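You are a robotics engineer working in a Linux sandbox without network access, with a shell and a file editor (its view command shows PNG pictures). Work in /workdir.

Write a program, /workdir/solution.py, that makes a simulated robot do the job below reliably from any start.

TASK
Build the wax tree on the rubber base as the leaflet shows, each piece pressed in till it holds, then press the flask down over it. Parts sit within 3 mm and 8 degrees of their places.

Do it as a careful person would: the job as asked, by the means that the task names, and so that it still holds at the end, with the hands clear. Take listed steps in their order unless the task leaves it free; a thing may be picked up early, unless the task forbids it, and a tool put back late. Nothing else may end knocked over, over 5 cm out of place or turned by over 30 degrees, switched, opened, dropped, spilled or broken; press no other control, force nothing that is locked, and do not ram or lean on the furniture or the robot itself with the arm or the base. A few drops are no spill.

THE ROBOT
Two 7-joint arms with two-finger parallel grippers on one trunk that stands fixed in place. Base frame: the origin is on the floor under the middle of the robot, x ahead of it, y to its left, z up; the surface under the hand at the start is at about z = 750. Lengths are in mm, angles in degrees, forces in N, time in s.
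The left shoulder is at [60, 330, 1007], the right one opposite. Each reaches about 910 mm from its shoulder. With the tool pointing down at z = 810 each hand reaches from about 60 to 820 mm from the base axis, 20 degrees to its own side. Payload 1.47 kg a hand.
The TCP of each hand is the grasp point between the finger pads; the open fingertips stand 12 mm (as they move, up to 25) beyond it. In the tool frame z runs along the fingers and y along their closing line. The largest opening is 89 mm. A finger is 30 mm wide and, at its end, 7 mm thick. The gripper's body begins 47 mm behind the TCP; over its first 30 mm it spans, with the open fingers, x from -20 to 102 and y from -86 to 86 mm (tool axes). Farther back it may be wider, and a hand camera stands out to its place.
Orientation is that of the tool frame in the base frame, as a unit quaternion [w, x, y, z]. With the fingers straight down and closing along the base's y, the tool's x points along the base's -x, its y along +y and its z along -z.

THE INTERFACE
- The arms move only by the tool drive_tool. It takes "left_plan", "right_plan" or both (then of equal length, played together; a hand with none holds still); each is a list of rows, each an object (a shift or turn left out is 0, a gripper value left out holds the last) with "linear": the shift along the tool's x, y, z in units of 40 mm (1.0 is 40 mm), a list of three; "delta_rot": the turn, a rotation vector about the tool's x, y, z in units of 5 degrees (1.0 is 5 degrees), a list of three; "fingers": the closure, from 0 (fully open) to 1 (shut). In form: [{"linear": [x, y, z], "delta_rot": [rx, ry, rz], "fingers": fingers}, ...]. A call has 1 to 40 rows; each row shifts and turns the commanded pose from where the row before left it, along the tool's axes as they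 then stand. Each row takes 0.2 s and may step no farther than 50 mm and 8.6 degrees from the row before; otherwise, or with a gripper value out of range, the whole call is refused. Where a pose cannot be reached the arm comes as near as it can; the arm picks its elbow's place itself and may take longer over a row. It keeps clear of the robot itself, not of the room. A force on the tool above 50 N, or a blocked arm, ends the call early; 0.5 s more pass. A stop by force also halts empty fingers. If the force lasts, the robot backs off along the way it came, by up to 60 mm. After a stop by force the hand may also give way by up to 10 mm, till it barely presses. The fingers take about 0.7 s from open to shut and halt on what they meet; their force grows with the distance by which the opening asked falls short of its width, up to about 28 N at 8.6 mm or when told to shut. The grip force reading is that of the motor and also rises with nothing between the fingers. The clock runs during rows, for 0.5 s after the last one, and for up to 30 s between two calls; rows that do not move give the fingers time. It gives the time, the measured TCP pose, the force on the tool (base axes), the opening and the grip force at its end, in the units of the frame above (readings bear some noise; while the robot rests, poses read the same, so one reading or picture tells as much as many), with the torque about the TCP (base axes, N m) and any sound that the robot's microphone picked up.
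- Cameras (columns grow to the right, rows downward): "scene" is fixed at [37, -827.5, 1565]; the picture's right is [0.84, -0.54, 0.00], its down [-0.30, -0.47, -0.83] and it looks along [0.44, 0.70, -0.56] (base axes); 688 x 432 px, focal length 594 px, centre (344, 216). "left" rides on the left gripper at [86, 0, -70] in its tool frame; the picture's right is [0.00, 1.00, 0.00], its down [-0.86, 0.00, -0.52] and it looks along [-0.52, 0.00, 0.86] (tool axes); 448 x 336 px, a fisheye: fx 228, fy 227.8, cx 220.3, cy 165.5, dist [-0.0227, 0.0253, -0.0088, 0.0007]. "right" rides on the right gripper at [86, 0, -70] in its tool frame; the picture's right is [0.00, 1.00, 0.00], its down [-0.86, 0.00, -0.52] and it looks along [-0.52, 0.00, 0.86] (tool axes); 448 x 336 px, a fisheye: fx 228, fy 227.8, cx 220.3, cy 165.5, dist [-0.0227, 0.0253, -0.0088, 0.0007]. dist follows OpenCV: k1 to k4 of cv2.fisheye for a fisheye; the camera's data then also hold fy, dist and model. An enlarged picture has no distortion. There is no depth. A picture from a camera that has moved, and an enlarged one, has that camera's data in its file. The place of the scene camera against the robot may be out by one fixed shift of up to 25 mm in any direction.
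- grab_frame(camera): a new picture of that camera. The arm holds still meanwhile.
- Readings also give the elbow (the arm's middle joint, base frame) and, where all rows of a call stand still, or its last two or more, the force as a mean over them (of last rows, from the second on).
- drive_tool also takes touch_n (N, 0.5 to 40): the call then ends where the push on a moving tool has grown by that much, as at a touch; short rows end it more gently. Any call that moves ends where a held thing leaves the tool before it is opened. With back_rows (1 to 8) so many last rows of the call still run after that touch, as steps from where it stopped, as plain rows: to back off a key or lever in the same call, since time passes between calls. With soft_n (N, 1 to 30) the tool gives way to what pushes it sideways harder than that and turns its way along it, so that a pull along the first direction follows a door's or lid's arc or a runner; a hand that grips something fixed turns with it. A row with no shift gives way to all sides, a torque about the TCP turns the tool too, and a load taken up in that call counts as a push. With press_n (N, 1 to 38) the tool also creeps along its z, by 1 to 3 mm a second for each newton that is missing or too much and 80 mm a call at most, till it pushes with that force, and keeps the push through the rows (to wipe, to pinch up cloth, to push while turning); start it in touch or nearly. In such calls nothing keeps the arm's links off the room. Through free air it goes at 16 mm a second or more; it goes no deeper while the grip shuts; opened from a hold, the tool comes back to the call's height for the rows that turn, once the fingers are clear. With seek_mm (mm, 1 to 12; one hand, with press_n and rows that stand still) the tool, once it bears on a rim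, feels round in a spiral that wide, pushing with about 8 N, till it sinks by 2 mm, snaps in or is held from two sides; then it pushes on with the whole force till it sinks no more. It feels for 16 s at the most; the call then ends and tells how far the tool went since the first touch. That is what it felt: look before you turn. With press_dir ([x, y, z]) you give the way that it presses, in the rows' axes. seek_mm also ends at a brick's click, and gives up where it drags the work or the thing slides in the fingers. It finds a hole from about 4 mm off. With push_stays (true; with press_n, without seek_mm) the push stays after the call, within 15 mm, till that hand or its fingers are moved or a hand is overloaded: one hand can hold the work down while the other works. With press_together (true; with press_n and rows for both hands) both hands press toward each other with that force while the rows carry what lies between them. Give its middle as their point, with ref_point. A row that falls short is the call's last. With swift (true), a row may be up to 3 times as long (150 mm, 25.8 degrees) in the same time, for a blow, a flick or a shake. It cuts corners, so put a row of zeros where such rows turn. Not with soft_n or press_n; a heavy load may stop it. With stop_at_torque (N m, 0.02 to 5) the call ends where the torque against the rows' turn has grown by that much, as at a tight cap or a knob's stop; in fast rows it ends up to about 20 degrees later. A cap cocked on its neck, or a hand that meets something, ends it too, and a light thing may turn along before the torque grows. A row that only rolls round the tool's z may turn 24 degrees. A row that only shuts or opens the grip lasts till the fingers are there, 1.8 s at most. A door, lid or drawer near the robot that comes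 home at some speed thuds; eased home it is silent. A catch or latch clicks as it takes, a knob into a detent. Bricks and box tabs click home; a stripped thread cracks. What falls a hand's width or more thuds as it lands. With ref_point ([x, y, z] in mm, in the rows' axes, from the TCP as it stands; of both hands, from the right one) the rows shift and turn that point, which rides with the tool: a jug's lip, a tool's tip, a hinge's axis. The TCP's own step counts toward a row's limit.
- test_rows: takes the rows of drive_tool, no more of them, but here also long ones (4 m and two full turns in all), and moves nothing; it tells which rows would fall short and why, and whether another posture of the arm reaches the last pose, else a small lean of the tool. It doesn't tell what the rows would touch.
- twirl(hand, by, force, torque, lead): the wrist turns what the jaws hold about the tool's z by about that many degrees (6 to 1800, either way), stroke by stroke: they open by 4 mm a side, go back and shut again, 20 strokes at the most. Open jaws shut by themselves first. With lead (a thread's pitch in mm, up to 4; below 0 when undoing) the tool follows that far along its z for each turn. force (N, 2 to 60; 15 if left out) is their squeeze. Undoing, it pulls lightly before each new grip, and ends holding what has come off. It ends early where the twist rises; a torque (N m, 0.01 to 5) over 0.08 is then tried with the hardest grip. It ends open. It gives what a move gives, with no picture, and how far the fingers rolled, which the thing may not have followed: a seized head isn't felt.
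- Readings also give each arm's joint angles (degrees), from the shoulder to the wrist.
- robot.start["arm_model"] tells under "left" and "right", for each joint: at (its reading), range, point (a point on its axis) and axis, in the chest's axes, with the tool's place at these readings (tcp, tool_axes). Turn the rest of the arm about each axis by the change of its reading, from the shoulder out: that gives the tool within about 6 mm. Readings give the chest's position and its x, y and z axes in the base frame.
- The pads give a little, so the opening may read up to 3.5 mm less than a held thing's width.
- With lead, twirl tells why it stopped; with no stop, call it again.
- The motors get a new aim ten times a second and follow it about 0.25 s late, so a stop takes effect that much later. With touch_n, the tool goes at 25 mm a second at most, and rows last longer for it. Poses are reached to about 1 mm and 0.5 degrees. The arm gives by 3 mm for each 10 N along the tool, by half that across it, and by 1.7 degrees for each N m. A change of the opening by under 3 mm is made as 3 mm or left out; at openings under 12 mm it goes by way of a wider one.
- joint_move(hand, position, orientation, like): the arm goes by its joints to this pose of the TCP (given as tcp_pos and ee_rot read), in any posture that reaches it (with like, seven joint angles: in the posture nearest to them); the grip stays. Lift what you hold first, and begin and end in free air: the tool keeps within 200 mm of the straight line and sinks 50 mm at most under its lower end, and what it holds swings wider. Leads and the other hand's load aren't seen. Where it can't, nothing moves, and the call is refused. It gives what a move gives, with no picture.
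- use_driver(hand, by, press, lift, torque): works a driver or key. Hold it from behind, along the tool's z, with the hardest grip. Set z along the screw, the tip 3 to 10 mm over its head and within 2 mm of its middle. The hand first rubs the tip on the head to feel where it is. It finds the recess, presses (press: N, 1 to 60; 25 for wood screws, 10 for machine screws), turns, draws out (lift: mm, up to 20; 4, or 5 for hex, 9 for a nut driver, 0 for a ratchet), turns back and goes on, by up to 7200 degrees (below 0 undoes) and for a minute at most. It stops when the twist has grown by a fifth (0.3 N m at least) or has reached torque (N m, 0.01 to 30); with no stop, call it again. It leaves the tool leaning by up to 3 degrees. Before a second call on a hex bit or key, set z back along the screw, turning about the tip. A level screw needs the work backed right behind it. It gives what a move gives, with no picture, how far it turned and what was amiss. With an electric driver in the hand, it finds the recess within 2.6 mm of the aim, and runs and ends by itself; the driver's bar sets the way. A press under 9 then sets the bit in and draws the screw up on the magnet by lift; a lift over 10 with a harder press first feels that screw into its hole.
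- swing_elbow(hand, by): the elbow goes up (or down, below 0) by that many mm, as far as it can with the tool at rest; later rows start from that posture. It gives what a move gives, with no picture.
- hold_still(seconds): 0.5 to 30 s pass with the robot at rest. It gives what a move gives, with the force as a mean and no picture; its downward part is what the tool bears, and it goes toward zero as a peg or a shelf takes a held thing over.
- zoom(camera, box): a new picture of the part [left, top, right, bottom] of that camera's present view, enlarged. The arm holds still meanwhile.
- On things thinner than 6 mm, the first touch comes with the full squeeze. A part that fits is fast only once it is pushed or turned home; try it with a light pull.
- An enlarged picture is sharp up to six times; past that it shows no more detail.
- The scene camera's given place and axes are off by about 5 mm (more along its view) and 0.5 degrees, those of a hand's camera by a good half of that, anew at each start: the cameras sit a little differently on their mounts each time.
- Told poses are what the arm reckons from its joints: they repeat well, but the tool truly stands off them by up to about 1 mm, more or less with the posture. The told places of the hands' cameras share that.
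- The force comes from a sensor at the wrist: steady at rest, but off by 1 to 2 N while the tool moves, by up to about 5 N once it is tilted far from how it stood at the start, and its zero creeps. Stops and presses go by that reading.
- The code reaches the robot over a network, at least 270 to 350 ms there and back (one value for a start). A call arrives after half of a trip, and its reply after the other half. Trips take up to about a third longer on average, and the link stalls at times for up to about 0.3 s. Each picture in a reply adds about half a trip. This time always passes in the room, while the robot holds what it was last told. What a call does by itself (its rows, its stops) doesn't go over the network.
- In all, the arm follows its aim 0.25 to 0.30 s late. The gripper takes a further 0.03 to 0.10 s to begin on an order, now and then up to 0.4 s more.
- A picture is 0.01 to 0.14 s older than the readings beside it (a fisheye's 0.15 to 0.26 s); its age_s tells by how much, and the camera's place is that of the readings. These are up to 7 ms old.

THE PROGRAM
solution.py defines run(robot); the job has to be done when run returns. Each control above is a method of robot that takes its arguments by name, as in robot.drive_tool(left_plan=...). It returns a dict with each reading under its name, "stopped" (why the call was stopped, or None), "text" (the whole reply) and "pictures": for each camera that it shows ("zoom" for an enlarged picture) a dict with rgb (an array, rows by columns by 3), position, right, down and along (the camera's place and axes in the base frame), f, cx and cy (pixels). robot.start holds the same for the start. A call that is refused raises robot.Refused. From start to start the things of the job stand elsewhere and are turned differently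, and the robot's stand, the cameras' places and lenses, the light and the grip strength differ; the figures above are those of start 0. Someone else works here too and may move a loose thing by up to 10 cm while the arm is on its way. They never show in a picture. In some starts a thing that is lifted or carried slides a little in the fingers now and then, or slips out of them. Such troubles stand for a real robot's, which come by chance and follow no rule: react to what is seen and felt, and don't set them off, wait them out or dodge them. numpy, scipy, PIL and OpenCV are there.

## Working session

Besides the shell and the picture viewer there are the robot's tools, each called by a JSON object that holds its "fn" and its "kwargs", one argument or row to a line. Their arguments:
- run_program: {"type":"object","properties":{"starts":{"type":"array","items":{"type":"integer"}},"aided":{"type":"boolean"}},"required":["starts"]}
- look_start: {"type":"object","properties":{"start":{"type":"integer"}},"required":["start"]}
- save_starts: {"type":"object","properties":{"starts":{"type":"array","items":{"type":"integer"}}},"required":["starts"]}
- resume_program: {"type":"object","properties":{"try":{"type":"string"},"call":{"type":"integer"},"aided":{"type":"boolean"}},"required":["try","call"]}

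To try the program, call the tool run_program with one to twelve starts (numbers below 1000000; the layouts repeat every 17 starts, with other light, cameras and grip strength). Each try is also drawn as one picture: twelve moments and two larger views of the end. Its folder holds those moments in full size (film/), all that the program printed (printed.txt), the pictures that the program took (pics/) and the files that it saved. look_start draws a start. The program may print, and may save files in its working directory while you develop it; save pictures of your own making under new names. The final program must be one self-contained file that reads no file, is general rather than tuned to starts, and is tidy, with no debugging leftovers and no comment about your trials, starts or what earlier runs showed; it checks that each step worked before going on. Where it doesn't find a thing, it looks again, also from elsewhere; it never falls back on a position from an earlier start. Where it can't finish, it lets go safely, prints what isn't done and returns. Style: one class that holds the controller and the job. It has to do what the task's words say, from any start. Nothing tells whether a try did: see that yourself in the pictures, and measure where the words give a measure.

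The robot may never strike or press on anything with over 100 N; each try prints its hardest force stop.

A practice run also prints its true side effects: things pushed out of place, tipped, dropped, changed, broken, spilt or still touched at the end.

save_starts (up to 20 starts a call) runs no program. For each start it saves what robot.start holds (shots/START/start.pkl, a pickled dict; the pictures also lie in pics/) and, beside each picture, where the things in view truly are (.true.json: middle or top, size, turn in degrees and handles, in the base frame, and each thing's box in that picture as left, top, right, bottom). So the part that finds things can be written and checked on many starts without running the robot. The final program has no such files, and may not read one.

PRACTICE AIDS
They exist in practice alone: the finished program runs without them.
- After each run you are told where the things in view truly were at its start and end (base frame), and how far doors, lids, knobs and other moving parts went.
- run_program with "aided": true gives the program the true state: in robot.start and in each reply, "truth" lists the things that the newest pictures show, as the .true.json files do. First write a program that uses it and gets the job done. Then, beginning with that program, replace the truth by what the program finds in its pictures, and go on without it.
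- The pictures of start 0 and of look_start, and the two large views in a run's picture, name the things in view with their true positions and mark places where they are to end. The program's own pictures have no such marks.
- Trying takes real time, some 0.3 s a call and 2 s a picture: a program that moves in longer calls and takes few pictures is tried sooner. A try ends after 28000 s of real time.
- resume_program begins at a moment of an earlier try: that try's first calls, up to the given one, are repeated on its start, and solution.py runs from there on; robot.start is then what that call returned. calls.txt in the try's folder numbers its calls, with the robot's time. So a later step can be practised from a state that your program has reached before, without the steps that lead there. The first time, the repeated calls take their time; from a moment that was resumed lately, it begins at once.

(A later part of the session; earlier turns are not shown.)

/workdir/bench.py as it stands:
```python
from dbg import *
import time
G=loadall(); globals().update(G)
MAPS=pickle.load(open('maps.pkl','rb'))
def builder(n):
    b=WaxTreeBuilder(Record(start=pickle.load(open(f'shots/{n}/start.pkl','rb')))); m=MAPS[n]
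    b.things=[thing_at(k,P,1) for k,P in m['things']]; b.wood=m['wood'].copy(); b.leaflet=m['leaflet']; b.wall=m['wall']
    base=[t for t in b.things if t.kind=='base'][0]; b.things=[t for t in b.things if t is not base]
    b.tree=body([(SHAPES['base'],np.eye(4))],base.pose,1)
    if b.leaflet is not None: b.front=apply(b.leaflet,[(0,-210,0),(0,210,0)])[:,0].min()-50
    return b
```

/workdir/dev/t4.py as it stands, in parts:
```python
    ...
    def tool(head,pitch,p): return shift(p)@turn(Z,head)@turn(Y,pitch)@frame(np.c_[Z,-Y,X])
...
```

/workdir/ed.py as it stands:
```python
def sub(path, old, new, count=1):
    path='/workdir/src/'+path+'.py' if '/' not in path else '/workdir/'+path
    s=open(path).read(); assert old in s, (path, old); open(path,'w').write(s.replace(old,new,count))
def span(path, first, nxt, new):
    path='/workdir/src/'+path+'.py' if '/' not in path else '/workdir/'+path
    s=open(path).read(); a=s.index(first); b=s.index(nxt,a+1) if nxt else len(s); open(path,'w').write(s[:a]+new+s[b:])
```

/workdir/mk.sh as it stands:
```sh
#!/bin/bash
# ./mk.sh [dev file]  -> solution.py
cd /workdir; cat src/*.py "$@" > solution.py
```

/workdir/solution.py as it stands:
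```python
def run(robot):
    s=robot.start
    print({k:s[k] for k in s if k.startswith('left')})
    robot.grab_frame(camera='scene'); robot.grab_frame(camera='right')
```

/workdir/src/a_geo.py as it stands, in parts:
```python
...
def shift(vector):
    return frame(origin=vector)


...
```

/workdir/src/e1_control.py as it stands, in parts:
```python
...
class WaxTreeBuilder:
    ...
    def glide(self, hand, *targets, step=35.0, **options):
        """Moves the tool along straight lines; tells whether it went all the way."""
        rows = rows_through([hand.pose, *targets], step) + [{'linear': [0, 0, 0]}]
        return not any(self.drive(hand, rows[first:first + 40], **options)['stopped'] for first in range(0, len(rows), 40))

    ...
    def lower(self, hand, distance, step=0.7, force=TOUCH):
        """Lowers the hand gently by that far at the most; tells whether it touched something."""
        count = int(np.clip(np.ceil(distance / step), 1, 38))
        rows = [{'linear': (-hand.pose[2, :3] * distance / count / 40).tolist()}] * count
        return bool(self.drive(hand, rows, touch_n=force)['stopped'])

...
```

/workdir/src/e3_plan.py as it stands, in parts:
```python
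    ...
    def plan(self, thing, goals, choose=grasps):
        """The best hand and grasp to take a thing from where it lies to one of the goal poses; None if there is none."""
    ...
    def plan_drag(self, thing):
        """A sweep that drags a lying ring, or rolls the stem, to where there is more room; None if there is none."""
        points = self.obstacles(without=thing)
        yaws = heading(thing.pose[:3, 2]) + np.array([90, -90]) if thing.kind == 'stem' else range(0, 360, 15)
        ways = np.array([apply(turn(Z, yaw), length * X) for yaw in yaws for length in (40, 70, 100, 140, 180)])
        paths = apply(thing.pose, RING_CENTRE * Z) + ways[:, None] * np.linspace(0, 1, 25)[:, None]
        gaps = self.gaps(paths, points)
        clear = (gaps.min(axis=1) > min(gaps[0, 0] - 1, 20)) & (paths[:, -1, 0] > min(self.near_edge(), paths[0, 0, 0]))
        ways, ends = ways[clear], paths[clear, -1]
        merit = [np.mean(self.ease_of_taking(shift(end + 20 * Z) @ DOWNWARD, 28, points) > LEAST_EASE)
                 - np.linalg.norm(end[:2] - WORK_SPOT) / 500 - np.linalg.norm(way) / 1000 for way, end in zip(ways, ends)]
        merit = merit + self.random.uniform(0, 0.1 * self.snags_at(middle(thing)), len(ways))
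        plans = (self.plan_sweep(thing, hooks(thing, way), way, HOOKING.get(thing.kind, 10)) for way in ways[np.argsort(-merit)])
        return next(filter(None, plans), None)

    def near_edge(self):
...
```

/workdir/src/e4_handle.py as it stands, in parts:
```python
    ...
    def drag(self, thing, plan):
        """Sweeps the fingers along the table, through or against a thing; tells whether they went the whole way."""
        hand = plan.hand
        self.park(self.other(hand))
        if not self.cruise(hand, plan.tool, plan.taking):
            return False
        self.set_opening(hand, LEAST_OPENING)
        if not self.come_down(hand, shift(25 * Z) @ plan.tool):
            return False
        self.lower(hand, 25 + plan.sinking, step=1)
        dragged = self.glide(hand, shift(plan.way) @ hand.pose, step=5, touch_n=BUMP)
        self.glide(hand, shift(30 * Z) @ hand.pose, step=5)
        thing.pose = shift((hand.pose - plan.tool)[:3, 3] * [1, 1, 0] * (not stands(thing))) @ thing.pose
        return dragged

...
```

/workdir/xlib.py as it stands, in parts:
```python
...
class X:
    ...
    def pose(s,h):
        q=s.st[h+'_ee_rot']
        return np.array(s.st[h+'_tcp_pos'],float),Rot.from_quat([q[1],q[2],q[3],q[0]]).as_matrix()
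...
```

```bash
cd /workdir && cat src/e5_job.py src/d_grasp.py; sed -n 15,30p src/e4_handle.py
```

```text
    # ------------------------------------------------------------ the job

    def still_seated(self, thing):
        """Whether a thing is in the seat where it was left; the tree is sought anew if the last look left doubt."""
        if thing.kind != 'flask':
            if min(thing.match, self.tree.match) > TREE_MATCH:
                return True
            self.search_tree(self.hands)
        for hand in self.hands:
            self.park(self.other(hand))
            if self.overlook(hand, middle(thing), aside=130) and self.sight_thing(hand, thing, 2):
                return True
        return False

    def seen_again(self, thing):
        """A thing of the same kind, freshly seen from close by where the map has this one; None if there is none."""
        kind, spot, known = thing.kind, middle(thing), self.things
        for hand in self.hands[::1 if spot[1] > -80 else -1]:
            self.park(self.other(hand))
            if self.overlook(hand, spot, aside=130 * (kind == 'flask')):
                for size in (420,) if kind == 'flask' else (190, 420):
                    self.refresh(self.look(hand, spot, size), flask=kind == 'flask')
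                    seen = [other for other in self.things if other.kind == kind and not any(other is old for old in known)]
                    if seen:
                        return min(seen, key=lambda other: np.linalg.norm(middle(other) - spot))
                break
        return None

    def locate(self, kind):
        """The handiest loose thing of that kind; None, and it is taken off the map, if it isn't where the map has it."""
        thing = min((thing for thing in self.things if thing.kind == kind),
                    key=lambda thing: (not thing.seat, self.snags_at(middle(thing)), np.linalg.norm(middle(thing)[:2] - WORK_SPOT)))
        found = (thing if self.still_seated(thing) else None) if thing.seat else self.seen_again(thing)
        if not found:
            self.things = [other for other in self.things if other is not thing]
            self.snags.append(middle(thing))
        return found

    def carry(self, hand, plan):
        """Lifts the load and brings it to a goal of the plan; tells whether it got there."""
        places = inverse(self.tree.pose) @ np.array([plan.goal, *plan.goals])
        for _ in range(4):
            if not self.lift(hand):
                return False
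            if self.tree.match <= TREE_MATCH and plan.aim != 'table' and not self.search_tree([self.other(hand), hand]):
                return False
            self.park(self.other(hand))
            load, goals = hand.load, self.tree.pose @ places
            way = self.placing(hand, load.kind, inverse(load.sure_grip)[None], load.width, goals, self.obstacles())
            if not way and np.abs(difference(load.first_grip, load.grip)).max() > 5:
                return False
            goal, joints = (way.goal, way.putting) if way else (goals[0], plan.putting)
            if plan.aim == 'table':
                return self.set_down(hand, goal, joints)
            if self.insert(hand, plan.seat, goal, joints):
                return True
        self.lift(hand)
        return False

    def move(self, thing, plan):
        """Carries out one move of a thing; tells whether that went as planned."""
        hand, number = plan.hand, len(self.tree.parts)
        if plan.aim == 'drag':
            return self.drag(thing, plan)
        if not self.pick(thing, plan):
            return False
        sits_well = angle_between(thing.pose[:3, 2], Z) < 3 and not self.snags_at(middle(thing)) % 2
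        in_seat = thing.seat == number and (self.snapped or sits_well)
        if not (in_seat and self.twist(hand, plan.goal) or self.snapped or self.carry(hand, plan)):
            return False
        return plan.aim == 'table' or self.leave_in_seat(hand, plan)

    def leave_in_seat(self, hand, plan):
        """Lets go of the load in its seat, pressed home if that is the aim; tells whether it stays as planned."""
        kind, seat = hand.load.kind, self.seat(plan.seat)
        part = thing_at(kind, upright(hand.pose @ hand.load.grip, apply(self.tree.pose @ seat, LOOSE * Z)), 1)
        part.seat, part.parts = plan.seat, [(sunk(part.shape, DEPTHS[kind] * ('tier' not in kind)), np.eye(4))]
        if plan.aim == 'home' and kind != 'flask':
            self.press(hand, plan.seat)
        self.release(hand)
        if kind == 'flask':
            self.press_flask(hand)
        self.things.append(part)
        there = any(self.sight_thing(hand, part, doubt) for doubt in (1, 4))
        if not (self.snapped and plan.aim == 'home'):
            return there and plan.aim == 'seat'
        self.things.pop()
        yaw = heading(part.pose[:3, 0]) - heading(self.tree.pose[:3, 0])
        self.tree.parts.append((part.parts[0][0], upright(turn(Z, wrapped(yaw, part.shape.period)), seat[:3, 3])))
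        return True

    def start_tree(self, base):
        self.things = [thing for thing in self.things if thing is not base]
        self.tree = body([(SHAPES['base'], np.eye(4))], shift([*base.pose[:2, 3], TABLE]), 1)
        self.tree.pose, self.tree.match = self.tree.pose @ turn(Z, self.best_heading()), base.match

    def mapped(self, kind):
        return any(thing.kind == kind for thing in self.things)

    def seek(self, kind):
        """Surveys the table, once more if need be; tells whether a thing of that kind has shown."""
        for _ in range(2):
            self.survey()
            if self.mapped(kind):
                return True
        return False

    def add_part(self):
        """Puts the next part in its place; tells whether it is home."""
        left, kind, snags, self.snapped = len(self.wanted()), self.wanted()[0], len(self.snags), False
        for _ in range(ATTEMPTS):
            if len(self.snags) > snags + 1 or not self.mapped(kind):
                snags = len(self.snags)
                if not self.seek(kind):
                    return False
            thing = self.locate(kind)
            if thing and kind == 'base':
                self.start_tree(thing)
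            elif thing:
                plan = self.route(thing)
                if not (plan and self.move(thing, plan)):
                    self.snags.append(middle(thing))
                    if plan:
                        self.recover(plan.hand)
            if len(self.wanted()) < left:
                self.things = [thing for thing in self.things if thing.kind in self.wanted()]
                return True
        return False

    def build(self):
        """Does the job as far as it can be done, and leaves the hands empty and clear."""
        while self.wanted() and self.add_part():
            pass
        for hand in self.hands:
            self.park(hand)
        if self.wanted():
            print('Not done; still to be put in:', ', '.join(self.wanted()))
        else:
            print('The tree is built and the flask is pressed down over it.')


def run(robot):
    WaxTreeBuilder(robot).build()
# ---------------------------------------------------------------- grasps

RINGS = ('band', 'signet', 'dome')
# The thickness by which a standing ring is held, and the heights on it that the fingertips may have.
FACES = {'band': (5.4, (21, 24, 27)), 'signet': (9.9, (25, 28)), 'dome': (12.0, (24, 27))}
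# A lying ring may lean to one side, and slips under a fingertip that is farther than this from the table.
LOW_SIDES = {'signet': 0.7, 'dome': 1.4}
# How far the hand leans back when it works with its fingers' corners.
LEANS = (45, 55, 64)


def lowest(thing):
    return apply(thing.pose, thing.shape.points)[:, 2].min()


def stands(thing):
    return abs(thing.pose[2, 2]) > 0.7


def on_edge(ring):
    return abs(ring.pose[2, 0]) < 0.5


def release_opening(width):
    return max(width + 4, LEAST_OPENING)


def room_merit(room):
    return 3 * np.sqrt(np.clip(room, 0, 4))


def grasp_record(tool, spot, width, merit, spare=7.0, rests=False):
    """A grasp: the fingers come with so much to spare, and rest on what the thing lies on or not."""
    return Record(tool=tool, spot=spot, width=width, opening=max(width + spare, LEAST_OPENING), merit=merit, rests=rests)


def low_grasps(thing, height, width, rolls, pitches, offsets, spare=7.0):
    """Grasps of a lying thing at a height on its axis, with the fingertips beside it on the table.

    At no roll the camera is over the thing's upper end; a pitch above zero takes the camera down.
    """
    found, spot = [], apply(thing.pose, height * Z)
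    rise = spot[2] - lowest(thing)
    for roll, pitch, across in itertools.product(rolls, pitches, offsets):
        forward = apply(turn(Z, roll), unit(thing.pose[:3, 2] * [1, 1, 0]))
        sine, cosine = np.sin(np.radians(pitch)), np.cos(np.radians(pitch))
        gap = FINGER_HALF_WIDTH * abs(sine) - across * sine
        if gap < min(rise - 0.8, LOW_SIDES.get(thing.kind, rise)):
            tool = grip_pose(spot, np.cross(forward, Z), -cosine * Z - sine * forward, width, (rise - gap) / cosine, across)
            merit = min(rise - gap, 3) - 0.015 * across ** 2 - 0.04 * abs(wrapped(roll, 180)) - 0.03 * abs(pitch)
            found.append(grasp_record(tool, spot, width, merit, spare, rests=True))
    return found


def top_grasps(thing, width, heights, yaws, pitches, offsets=(0,), spare=5.0):
    """Grasps of a standing thing from above, with the fingertips at one of these heights on it."""
    found = []
    for yaw, height, pitch, across in itertools.product(yaws, heights, pitches, offsets):
        axes = thing.pose @ shift((height + 6) * Z) @ turn(Z, yaw) @ turn(Y, pitch)
        tool = grip_pose(axes[:3, 3], axes[:3, 1], -axes[:3, 2], width, 6, across)
        merit = 5 - 0.1 * abs(pitch) - 0.2 * (height - heights[0]) - 0.03 * across ** 2
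        found.append(grasp_record(tool, axes[:3, 3], width, merit, spare))
    return found


def flask_grasps(thing, slants):
    """Grasps of the flask's wall at either end, one finger inside and one outside; a slant is a pitch, a depth and an offset."""
    found = []
    for end, yaw in itertools.product(thing.pose @ FLASK_ENDS, range(0, 360, 15)):
        place = end @ turn(Z, yaw) @ shift((FLASK_RADIUS - 1.8, 0, 10))
        for side, sign, (pitch, depth, across) in itertools.product((1, -1), (1, -1), slants):
            tool = grip_pose(place[:3, 3], side * place[:3, 0], (place @ turn(X, sign * pitch))[:3, 2], 4, depth, -side * sign * across)
            found.append(grasp_record(tool, place[:3, 3], 4, 4 - 0.1 * pitch + 2 * max(place[2, 0], abs(place[2, 2])), spare=16))
    return found


def grasps(thing):
    """The ways to take a thing so that it can be set upright."""
    if thing.kind == 'flask':
        return flask_grasps(thing, [(0, 12, 0), (15, 12, 0)])
    if thing.kind in RINGS:
        if stands(thing):
            return top_grasps(thing, *FACES[thing.kind], (90, -90), (0, -15, 15, 30), (0, -4, 4, -8, 8))
        rolls = (0, -45, 45) if thing.kind == 'band' else (0, -12, 12, -24, 24)
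        return low_grasps(thing, RING_CENTRE, 2 * RING_RADIUS, rolls, (0, 3, 6, 12), (0, -4, 4, -7, 7, 10))
    if stands(thing):
        return top_grasps(thing, 12.7, (19, 22) if thing.kind == 'stem' else (22, 27), range(0, 360, 12), (0, 15, 30), spare=10)
    if thing.kind == 'stem':
        return low_grasps(thing, 25, 12.6, (0,), (24, 28, 32, 35), (5, 7, 9, 11))
    return low_grasps(thing, 30, 12.6, (0,), (10, 20, 30), (0, 5, 9))


def rough_grasps(thing):
    """More ways to take a thing, good enough to move it to a better place."""
    if thing.kind == 'flask':
        return flask_grasps(thing, [(30, 4, 4.6), (45, 5.7, 10.3)])
    if stands(thing):
        return top_grasps(thing, 20, (20,), (0, 180), (0, 15, 30, 45), (0, -6, 6)) if thing.kind in RINGS else []
    pitches, offsets = (0, 15, 28, -12, -24, -36), (0, -6, 6, -9, 9, -11)
    if thing.kind in RINGS:
        return low_grasps(thing, RING_CENTRE, 2 * RING_RADIUS, range(0, 360, 45 if thing.kind == 'band' else 15), pitches, offsets)
    return low_grasps(thing, 23 if thing.kind == 'stem' else 30, 12.6, (0, 180, -15, 15, 165, 195), pitches, offsets, spare=12)


def end_grasps(thing):
    """Grasps of the lying stem from end to end, to get it out of a tight place."""
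    if stands(thing) or thing.kind != 'stem':
        return []
    return low_grasps(thing, 20, 40, (90, -90), (0, 15, 28, -15, -30), (0, -6, 6, -10, 10))


def on_corner(opening, lean):
    """The tool pose that leans back by so much, camera up and pointing along -x, with its fingers' lower corners at the origin."""
    return turn(Y, 180 + lean) @ shift((FINGER_HALF_WIDTH, 0, -fingertip(opening)))


def corner_grasps(thing):
    """Grasps of a lying ring between the fingers' corners, which reach far out and into tight places."""
    if stands(thing) or thing.kind not in RINGS:
        return []
    spot, width = apply(thing.pose, RING_CENTRE * Z), 2 * RING_RADIUS
    return [grasp_record(shift([*spot[:2], lowest(thing) + 1]) @ turn(Z, yaw) @ shift((36 - lean) / 6 * X) @ on_corner(width, lean),
                         spot, width, -0.05 * lean - abs(wrapped(yaw - heading(thing.pose[:3, 2]), 180)) / 20, rests=True)
            for lean in LEANS for yaw in heading(thing.pose[:3, 2]) + np.arange(0, 360, 10)]


def hooks(thing, way):
    """Tool poses that have one finger's corner in a ring's bore, or behind the lying stem's top, to draw it along a way.

    The other finger is beside the thing, clear of a ring's peg.
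    """
    spot, yaws = apply(thing.pose, RING_CENTRE * Z), range(0, 360, 10)
    if thing.kind == 'stem':
        spot, yaws = spot + 5 * Z - 4 * unit(way), heading(way) + np.array([0, -10, 10, -20, 20])
    return np.array([shift(spot) @ turn(Z, yaw) @ shift(side * (LEAST_OPENING + FINGER_THICKNESS) / 2 * Y) @ on_corner(LEAST_OPENING, lean)
                     for lean, yaw, side in itertools.product(LEANS, yaws, (1, -1)) if side * turn(Z, yaw)[:, 1] @ thing.pose[:, 2] > -0.5])


def pushers(ring):
    """Tool poses that have the fingertips, flat side on, at the top of a ring that stands on its edge."""
    place = shift([*apply(ring.pose, RING_CENTRE * Z)[:2], TABLE + 16]) @ turn(Z, heading(ring.pose[:3, 0]))
    return np.array([place @ turn(Z, yaw) @ turn(Y, 180 + pitch) @ shift(-fingertip(LEAST_OPENING) * Z)
                     for yaw in (90, -90) for pitch in (0, 25, -25)])


        """Where the load's lower end is, as seen from the base."""
        return (inverse(self.tree.pose) @ hand.pose @ hand.load.grip)[:3, 3]

    def note_grip(self, hand, held, views):
        """Notes the load's fitted pose, after a wider search if it fits badly; tells whether the load was found.

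        One view tells distance poorly, so later fits start from what two views or a clear slide have shown.
        To the hand's own camera a ring that is held by its faces shows too little of itself, the flask's lower
        edge blends with the base's rim close by, and a ring that has swung by a quarter turn looks nearly as before.
        """
        load, slips = hand.load, []
        unclear = np.linalg.norm(self.foot(hand)) < 100 if load.kind == 'flask' else load.by_faces and len(views) == 1
        if unclear or not self.holds(hand):
            return self.holds(hand)
        if held.match < 0.5 and len(views) > 1:
            slips += [shift((x, 0, z)) for x in (-7, 0, 7) for z in (-16, -8, 0, 8)]
```

```bash
cd /workdir && cat > /tmp/e.py <<'EOF'
from ed import *
sub('e3_plan', """        return next(filter(None, plans), None)
""", """        return max(itertools.islice(filter(None, plans), 5), key=lambda plan: plan.merit, default=None)
""")
sub('e4_handle', """        self.lower(hand, 25 + plan.sinking, step=1)
        dragged = self.glide(hand, shift(plan.way) @ hand.pose, step=5, touch_n=BUMP)
        self.glide(hand, shift(30 * Z) @ hand.pose, step=5)
""", """        self.lower(hand, 25 + plan.sinking, step=1)
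        dragged = hand.pose[2, 3] < plan.tool[2, 3] + 1.5 and self.glide(hand, shift(plan.way) @ hand.pose, step=5, touch_n=BUMP)
        self.glide(hand, shift(30 * Z) @ hand.pose, step=5)
""")
EOF
PYTHONPATH=.:$PYTHONPATH python3 /tmp/e.py && ./mk.sh dev/harness.py && cat dev/harness.py && (time python3 t_plan.py > plan_out3.txt 2>&1; tail -30 plan_out3.txt | cut -c1-220)
```

```text
import time, pickle, traceback, sys
np.set_printoptions(precision=1, suppress=True, linewidth=170)
LOG = open('log.txt', 'w'); LOG2 = open('log2.txt', 'w')
STATE = Record(t=0, n=0, truth=[], pics=0, save=True, calls=0, depth=0)
def say(*a):
    print('[%d %.0f]' % (STATE.calls, STATE.t) + ' ' * STATE.depth, *a, file=LOG); LOG.flush()
def overlay_save(view, placed, tag, back=0):
    k = 2
    im = cv2.resize(view.rgb[:, :, ::-1].copy(), None, fx=k, fy=k, interpolation=cv2.INTER_CUBIC)
    for o in (outlines(view, placed) if placed else []):
        if len(o[0]):
            for u, v in project(view, o[0])[0]: cv2.circle(im, (int((u + .5) * k), int((v + .5) * k)), 1, (255, 255, 0), -1)
    cv2.putText(im, tag, (130, 28), 0, .9, (0, 255, 255), 2)
    cv2.imwrite('o%04d.jpg' % (STATE.calls + back), im, [1, 85])
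def watch(robot):
    for name in ('drive_tool', 'joint_move', 'zoom', 'grab_frame', 'hold_still', 'swing_elbow'):
        def wrap(f, name=name):
            def g(**k):
                try: r = f(**k)
                except robot.Refused as e:
                    say('!! REFUSED', name, str(e)[:300]); raise
                STATE.calls += 1; STATE.splits = 0; STATE.t = r.get('time_s', STATE.t); STATE.last = r
                print(STATE.calls, name, *['%s %s o%s F%s M%s E%s J%s' % (h[0], r[h + '_tcp_pos'], r[h + '_opening'], r[h + '_contact_force'], r[h + '_moment'], np.int32(r[h + '_elbow']), np.int32(r[h + '_joint angles'])) for h in ('left', 'right') if h + '_tcp_pos' in r and (h + '_plan' in k or k.get('hand') == h)], k.get('press_n', ''), file=LOG2, flush=True)
                if r.get('truth'): STATE.truth = r['truth']
                if r.get('stopped'):
                    s = r['stopped']; say(*(('touch', s[11:17]) if 'as much as was asked' in s else ('!! stopped', name, s[:160])))
                if k.get('seek_mm'): say('SEEK', r['text'][:r['text'].find('time_s')][-300:].replace('\n', ' '))
                for line in r.get('text', '').split('\n'):
                    if 'sound' in line.lower() or 'heard' in line.lower(): say(line[:200], k.get('press_n', ''), [(x, r[x]) for x in r if 'hear' in x or 'sound' in x])
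                return r
            return g
        setattr(robot, name, wrap(getattr(robot, name)))
def describe(t):
    return '%s %s tilt %.0f s%.2f m%.2f' % (t.kind, middle(t), angle_between(t.pose[:3, 2], Z), t.score, t.match)
_fit = fit
def fit(bodies, views, reaches=(3, 2, 1.2, 0.7, 0.5)):
    who = sys._getframe(1).f_code.co_name
    if who == 'fit_tree': who = sys._getframe(2).f_code.co_name
    before = [b.pose for b in bodies]
    _fit(bodies, views, reaches)
    if who == 'note_grip': LOG2.write('guess m%.2f s%.0f %s' % (bodies[0].match, bodies[0].support, (difference(before[0], bodies[0].pose).reshape(2, 3) @ bodies[0].axes).ravel()) + '\n')
    elif who not in ('recognise', 'calibrate', 'search_tree', 'find_base') and any(b.doubt.any() for b in bodies):
        if STATE.save:
            for k, v in enumerate(views): overlay_save(v, [(s, b.pose @ p) for b in bodies for s, p in b.parts], who, k + 1 - len(views))
        say('fit', who, *['| m%.2f n%d s%.0f %s' % (b.match, b.count, b.support, ' '.join('%.1f' % x for x in (difference(p, b.pose).reshape(2, 3) @ b.axes).ravel())) for b, p in zip(bodies, before) if b.doubt.any()])
def trace(b, *names):
    for name in names:
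        def wrap(f, name=name):
            def g(*a, **k):
                t = time.time(); STATE.depth += 1; r = f(*a, **k); STATE.depth -= 1
                h = [x for x in a if any(x is y for y in b.hands)] or [x.hand for x in a if hasattr(x, 'hand')]
                extra = '%s %s o%.1f F%s' % (h[0].name[0], h[0].pose[:3, 3], h[0].opening, h[0].force) if h else ''
                if h and h[0].load and b.tree and name in ('lower', 'press', 'sits'):
                    extra += ' tip%s' % (inverse(b.tree.pose) @ h[0].pose @ h[0].load.grip)[:3, 3]
                if name == 'watch': w = b.other(a[0]); extra = '%s eye %s' % (w.station, (w.pose @ CAMERA)[:3, 3] - (a[1] @ a[0].load.grip)[:3, 3])
                if name == 'survey': extra = 'missing %d wall %.0f front %.0f' % (len(b.wanted()) - len(b.things), b.wall, b.front)
                if name == 'locate' and r: extra = describe(r)
                if name.startswith('press') and not b.snapped: extra += ' !! no snap'
                if name == 'route':
                    extra = a[0].kind + ('' if r is None else ' drag %s %s' % (r.hand.name, r.way) if r.aim == 'drag' else ' %s %s %s %s room %.1f %.1f ease %.0f z%s take%s put%s' % (r.aim, r.seat, r.choose.__name__, r.hand.name, r.room, r.there, r.comfort, (r.goal @ inverse(a[0].pose) @ r.grasp.tool)[:3, 2], np.int32(r.taking), np.int32(r.putting)))
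                say(name, '!! False' if r is not None and not isinstance(r, Record) and not r and name not in ('lower', 'twist') else r if isinstance(r, (bool, np.bool_, str, type(None))) else '', extra, '(%.0fs)' % (time.time() - t))
                return r
            return g
        setattr(b, name, wrap(getattr(b, name)))
def checkpoints(b):
    def wrap(f):
        def g(*a):
            if len(b.snags) >= globals().get('MOST_SNAGS', 14): raise RuntimeError('snags')
            pickle.dump({k: v for k, v in vars(b).items() if k != 'robot' and not callable(v)}, open('state_%d.pkl' % STATE.calls, 'wb'))
            say('=== part', len(b.tree.parts) if b.tree else 0, a[0]); return f(*a)
        return g
    b.locate = wrap(b.locate)
def grips(b):
    def wrap(f):
        def g(hand, held, views):
            before = hand.load.grip; r = f(hand, held, views); d = difference(before, hand.load.grip)
            if held.match < 0.5 or not r or np.abs(d / [2, 2, 2, 6, 6, 6]).max() > 1: say('GRIP', r if r else '!! lost', 'm%.2f' % held.match, d)
            return r
        return g
    b.note_grip = wrap(b.note_grip)
TRACED = 'route locate survey pick lift twist insert press lower set_down move search_tree recover still_seated sits watch drag press_flask'.split()
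def run(robot):
    watch(robot)
    try:
        if 'RESUME' in globals():
            b = object.__new__(WaxTreeBuilder); vars(b).update(pickle.loads(RESUME[1])); b.robot = robot; STATE.calls = RESUME[0]
        else: b = WaxTreeBuilder(robot)
        trace(b, *[n for n in TRACED if hasattr(b, n)]); checkpoints(b); grips(b)
        if 'experiment' in globals(): experiment(b)
        else: b.build()
        h = b.hands[0]; c = apply(b.tree.pose, 90 * Z)
        if b.overlook(h, c, aside=130): b.look(h, c, 300)
    except Exception:
        say('!! ERROR', 'snags' if 'Error: snags' in traceback.format_exc() else traceback.format_exc()[-700:])
    say('END')
S0 h0 st:sLhL re:hL ba:hL(3.5,0.9,e25) ba:hL ba:hL ba:hL ba:hL ye:hL si:sLhL si:sL(3.3,5.3,e2)hL si:sLhL si:tL~sL(3.5,5.3,e5)hL si:sLhL do:DR[-34 -20]sLhL 62s
S1 h0 st:sLhL re:hL ba:hL(3.5,0.9,e25) ba:hL ba:hL ba:hL ba:hL ye:hL si:tL~(0.6,5.2,e25)sL(3.5,1.4,e19)hL si:sLhL si:sLhL si:sLhL si:tL^sLhL do:sLhL 65s
S2 h30 st:sLhL re:hL ba:hL(3.5,0.9,e25) ba:hL ba:hL ba:hL ba:hL ye:hL(4.9,6.0,e6) si:sLhL si:sLhL si:sL(3.5,1.3,e19)hL si:sLhL si:sLhL(1.4,3.1,e25) do:sLhL 41s
S3 h0 st:sLhL re:hL ba:hL(3.5,0.9,e25) ba:hL ba:hL ba:hL ba:hL ye:hL si:TLhL si:sL(3.5,6.0,e3)hL si:sLhL si:tL~sLhL si:sRhL do:tL~sLhL 51s
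S4 h0 st:sLhL re:hL ba:hL(3.5,0.9,e25) ba:hL ba:hL ba:hL ba:hL ye:hL si:sLhL si:sLhL si:sLhL si:tL^sLhL si:sRhL do:sLhL 51s
S5 h0 st:sLhL re:hL ba:hL(3.5,0.9,e25) ba:hL ba:hL ba:hL ba:hL ye:hL si:TLhL si:sLhL si:sRhL si:sLhL si:sRhL do:sLhL 42s
S6 h0 st:sLhL re:hL ba:hL(3.5,0.9,e25) ba:hL ba:hL ba:hL ba:hL ye:hL si:sL(3.5,1.4,e17)hL si:sLhL si:sLhL si:tL^sLhL si:sRhL do:sLhL 53s
S7 h0 st:tL~sL(3.5,1.0,e23)hL re:hL ba:hL(3.5,0.9,e25) ba:hL ba:hL ba:hL ba:hL ye:hL si:tL^sL(3.5,1.4,e20)hL si:sL(1.4,4.0,e2)hL si:sLhL si:tL~sL(3.2,4.0,e7)hL si:sLhL do:sLhL 58s
S8 h0 st:sLhL re:hL ba:hL(3.5,0.9,e25) ba:hL ba:hL ba:hL ba:hL ye:hL si:TLhL si:sLhL si:tL^sLhL si:sR(3.5,2.4,e5)hL si:sR(1.9,0.6,e7)hL do:sLhL 58s
S9 h0 st:tL~sLhL re:hL ba:hL(3.5,0.9,e25) ba:hL ba:hL ba:hL ba:hL ye:hL si:sL(3.5,1.4,e19)hL si:sLhL si:sLhL si:tL~sRhL si:tL^sLhL do:tL^(2.9,6.0,e6)sLhL 64s
S10 h20 st:tL~sLhL re:hL ba:hL(3.5,0.9,e25) ba:hL ba:hL ba:hL ba:sL~hL ye:hL si:sL(3.5,1.4,e19)hL si:sL(0.5,5.3,e23)hL(0.8,3.3,e3) si:TL(3.5,5.8,e8)hL si:sRhL si:tR^sLhL(1.4,3.1,e25) do:DL[-69 121]sLhL 57s
S11 h0 st:tL(3.5,6.0,e4)sL(3.5,1.0,e15)hL re:hL ba:hL(3.5,0.9,e25) ba:hL ba:hL ba:hL ba:hL ye:hL si:TLhL si:sLhL si:sRhL(1.0,5.6,e25) si:sLhL si:sLhL do:sL(1.5,1.7,e13)hL 37s
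S12 h0 st:sLhL re:hL ba:hL(3.5,0.9,e25) ba:hL ba:hL ba:hL ba:hL ye:hL si:sRhL si:TLhL si:sLhL si:sLhL si:sLhL do:sLhL 50s
S13 h0 st:tL~sLhL re:hL ba:hL(3.5,0.9,e25) ba:hL ba:hL ba:hL ba:hL ye:hL si:TLhL si:tL~sLhL si:sRhL(1.0,5.6,e25) si:sL(2.0,4.0,e6)hL si:sRhL do:sLhL 64s
S14 h0 st:sL(3.5,1.0,e22)hL re:hL ba:hL(3.5,0.9,e25) ba:hL ba:hL ba:hL ba:hL ye:hL si:sL(3.5,0.9,e4)hL si:sLhL si:tL^sLhL si:sLhL si:sR(3.5,0.7,e17)hL do:sLhL 48s
S15 h0 st:tL!sLhL re:hL ba:hL(3.5,0.9,e25) ba:hL ba:hL ba:hL ba:hL ye:hL si:sLhL si:sLhL si:sLhL(1.0,5.6,e25) si:tL~sLhL si:sLhL do:tL~(3.1,6.0,e4)sLhL 77s
S16 h0 st:sLhL re:hL ba:hL(3.5,0.9,e25) ba:hL ba:hL ba:hL ba:hL ye:hL si:sRhL si:sLhL si:sLhL si:sLhL si:sLhL do:sLhL 54s
real	7m49.666s
user	15m26.072s
sys	0m1.010s
```

```bash
cd /workdir && cp -r src bak/src_051 && ./mk.sh dev/harness.py
```

```text
(no output)
```

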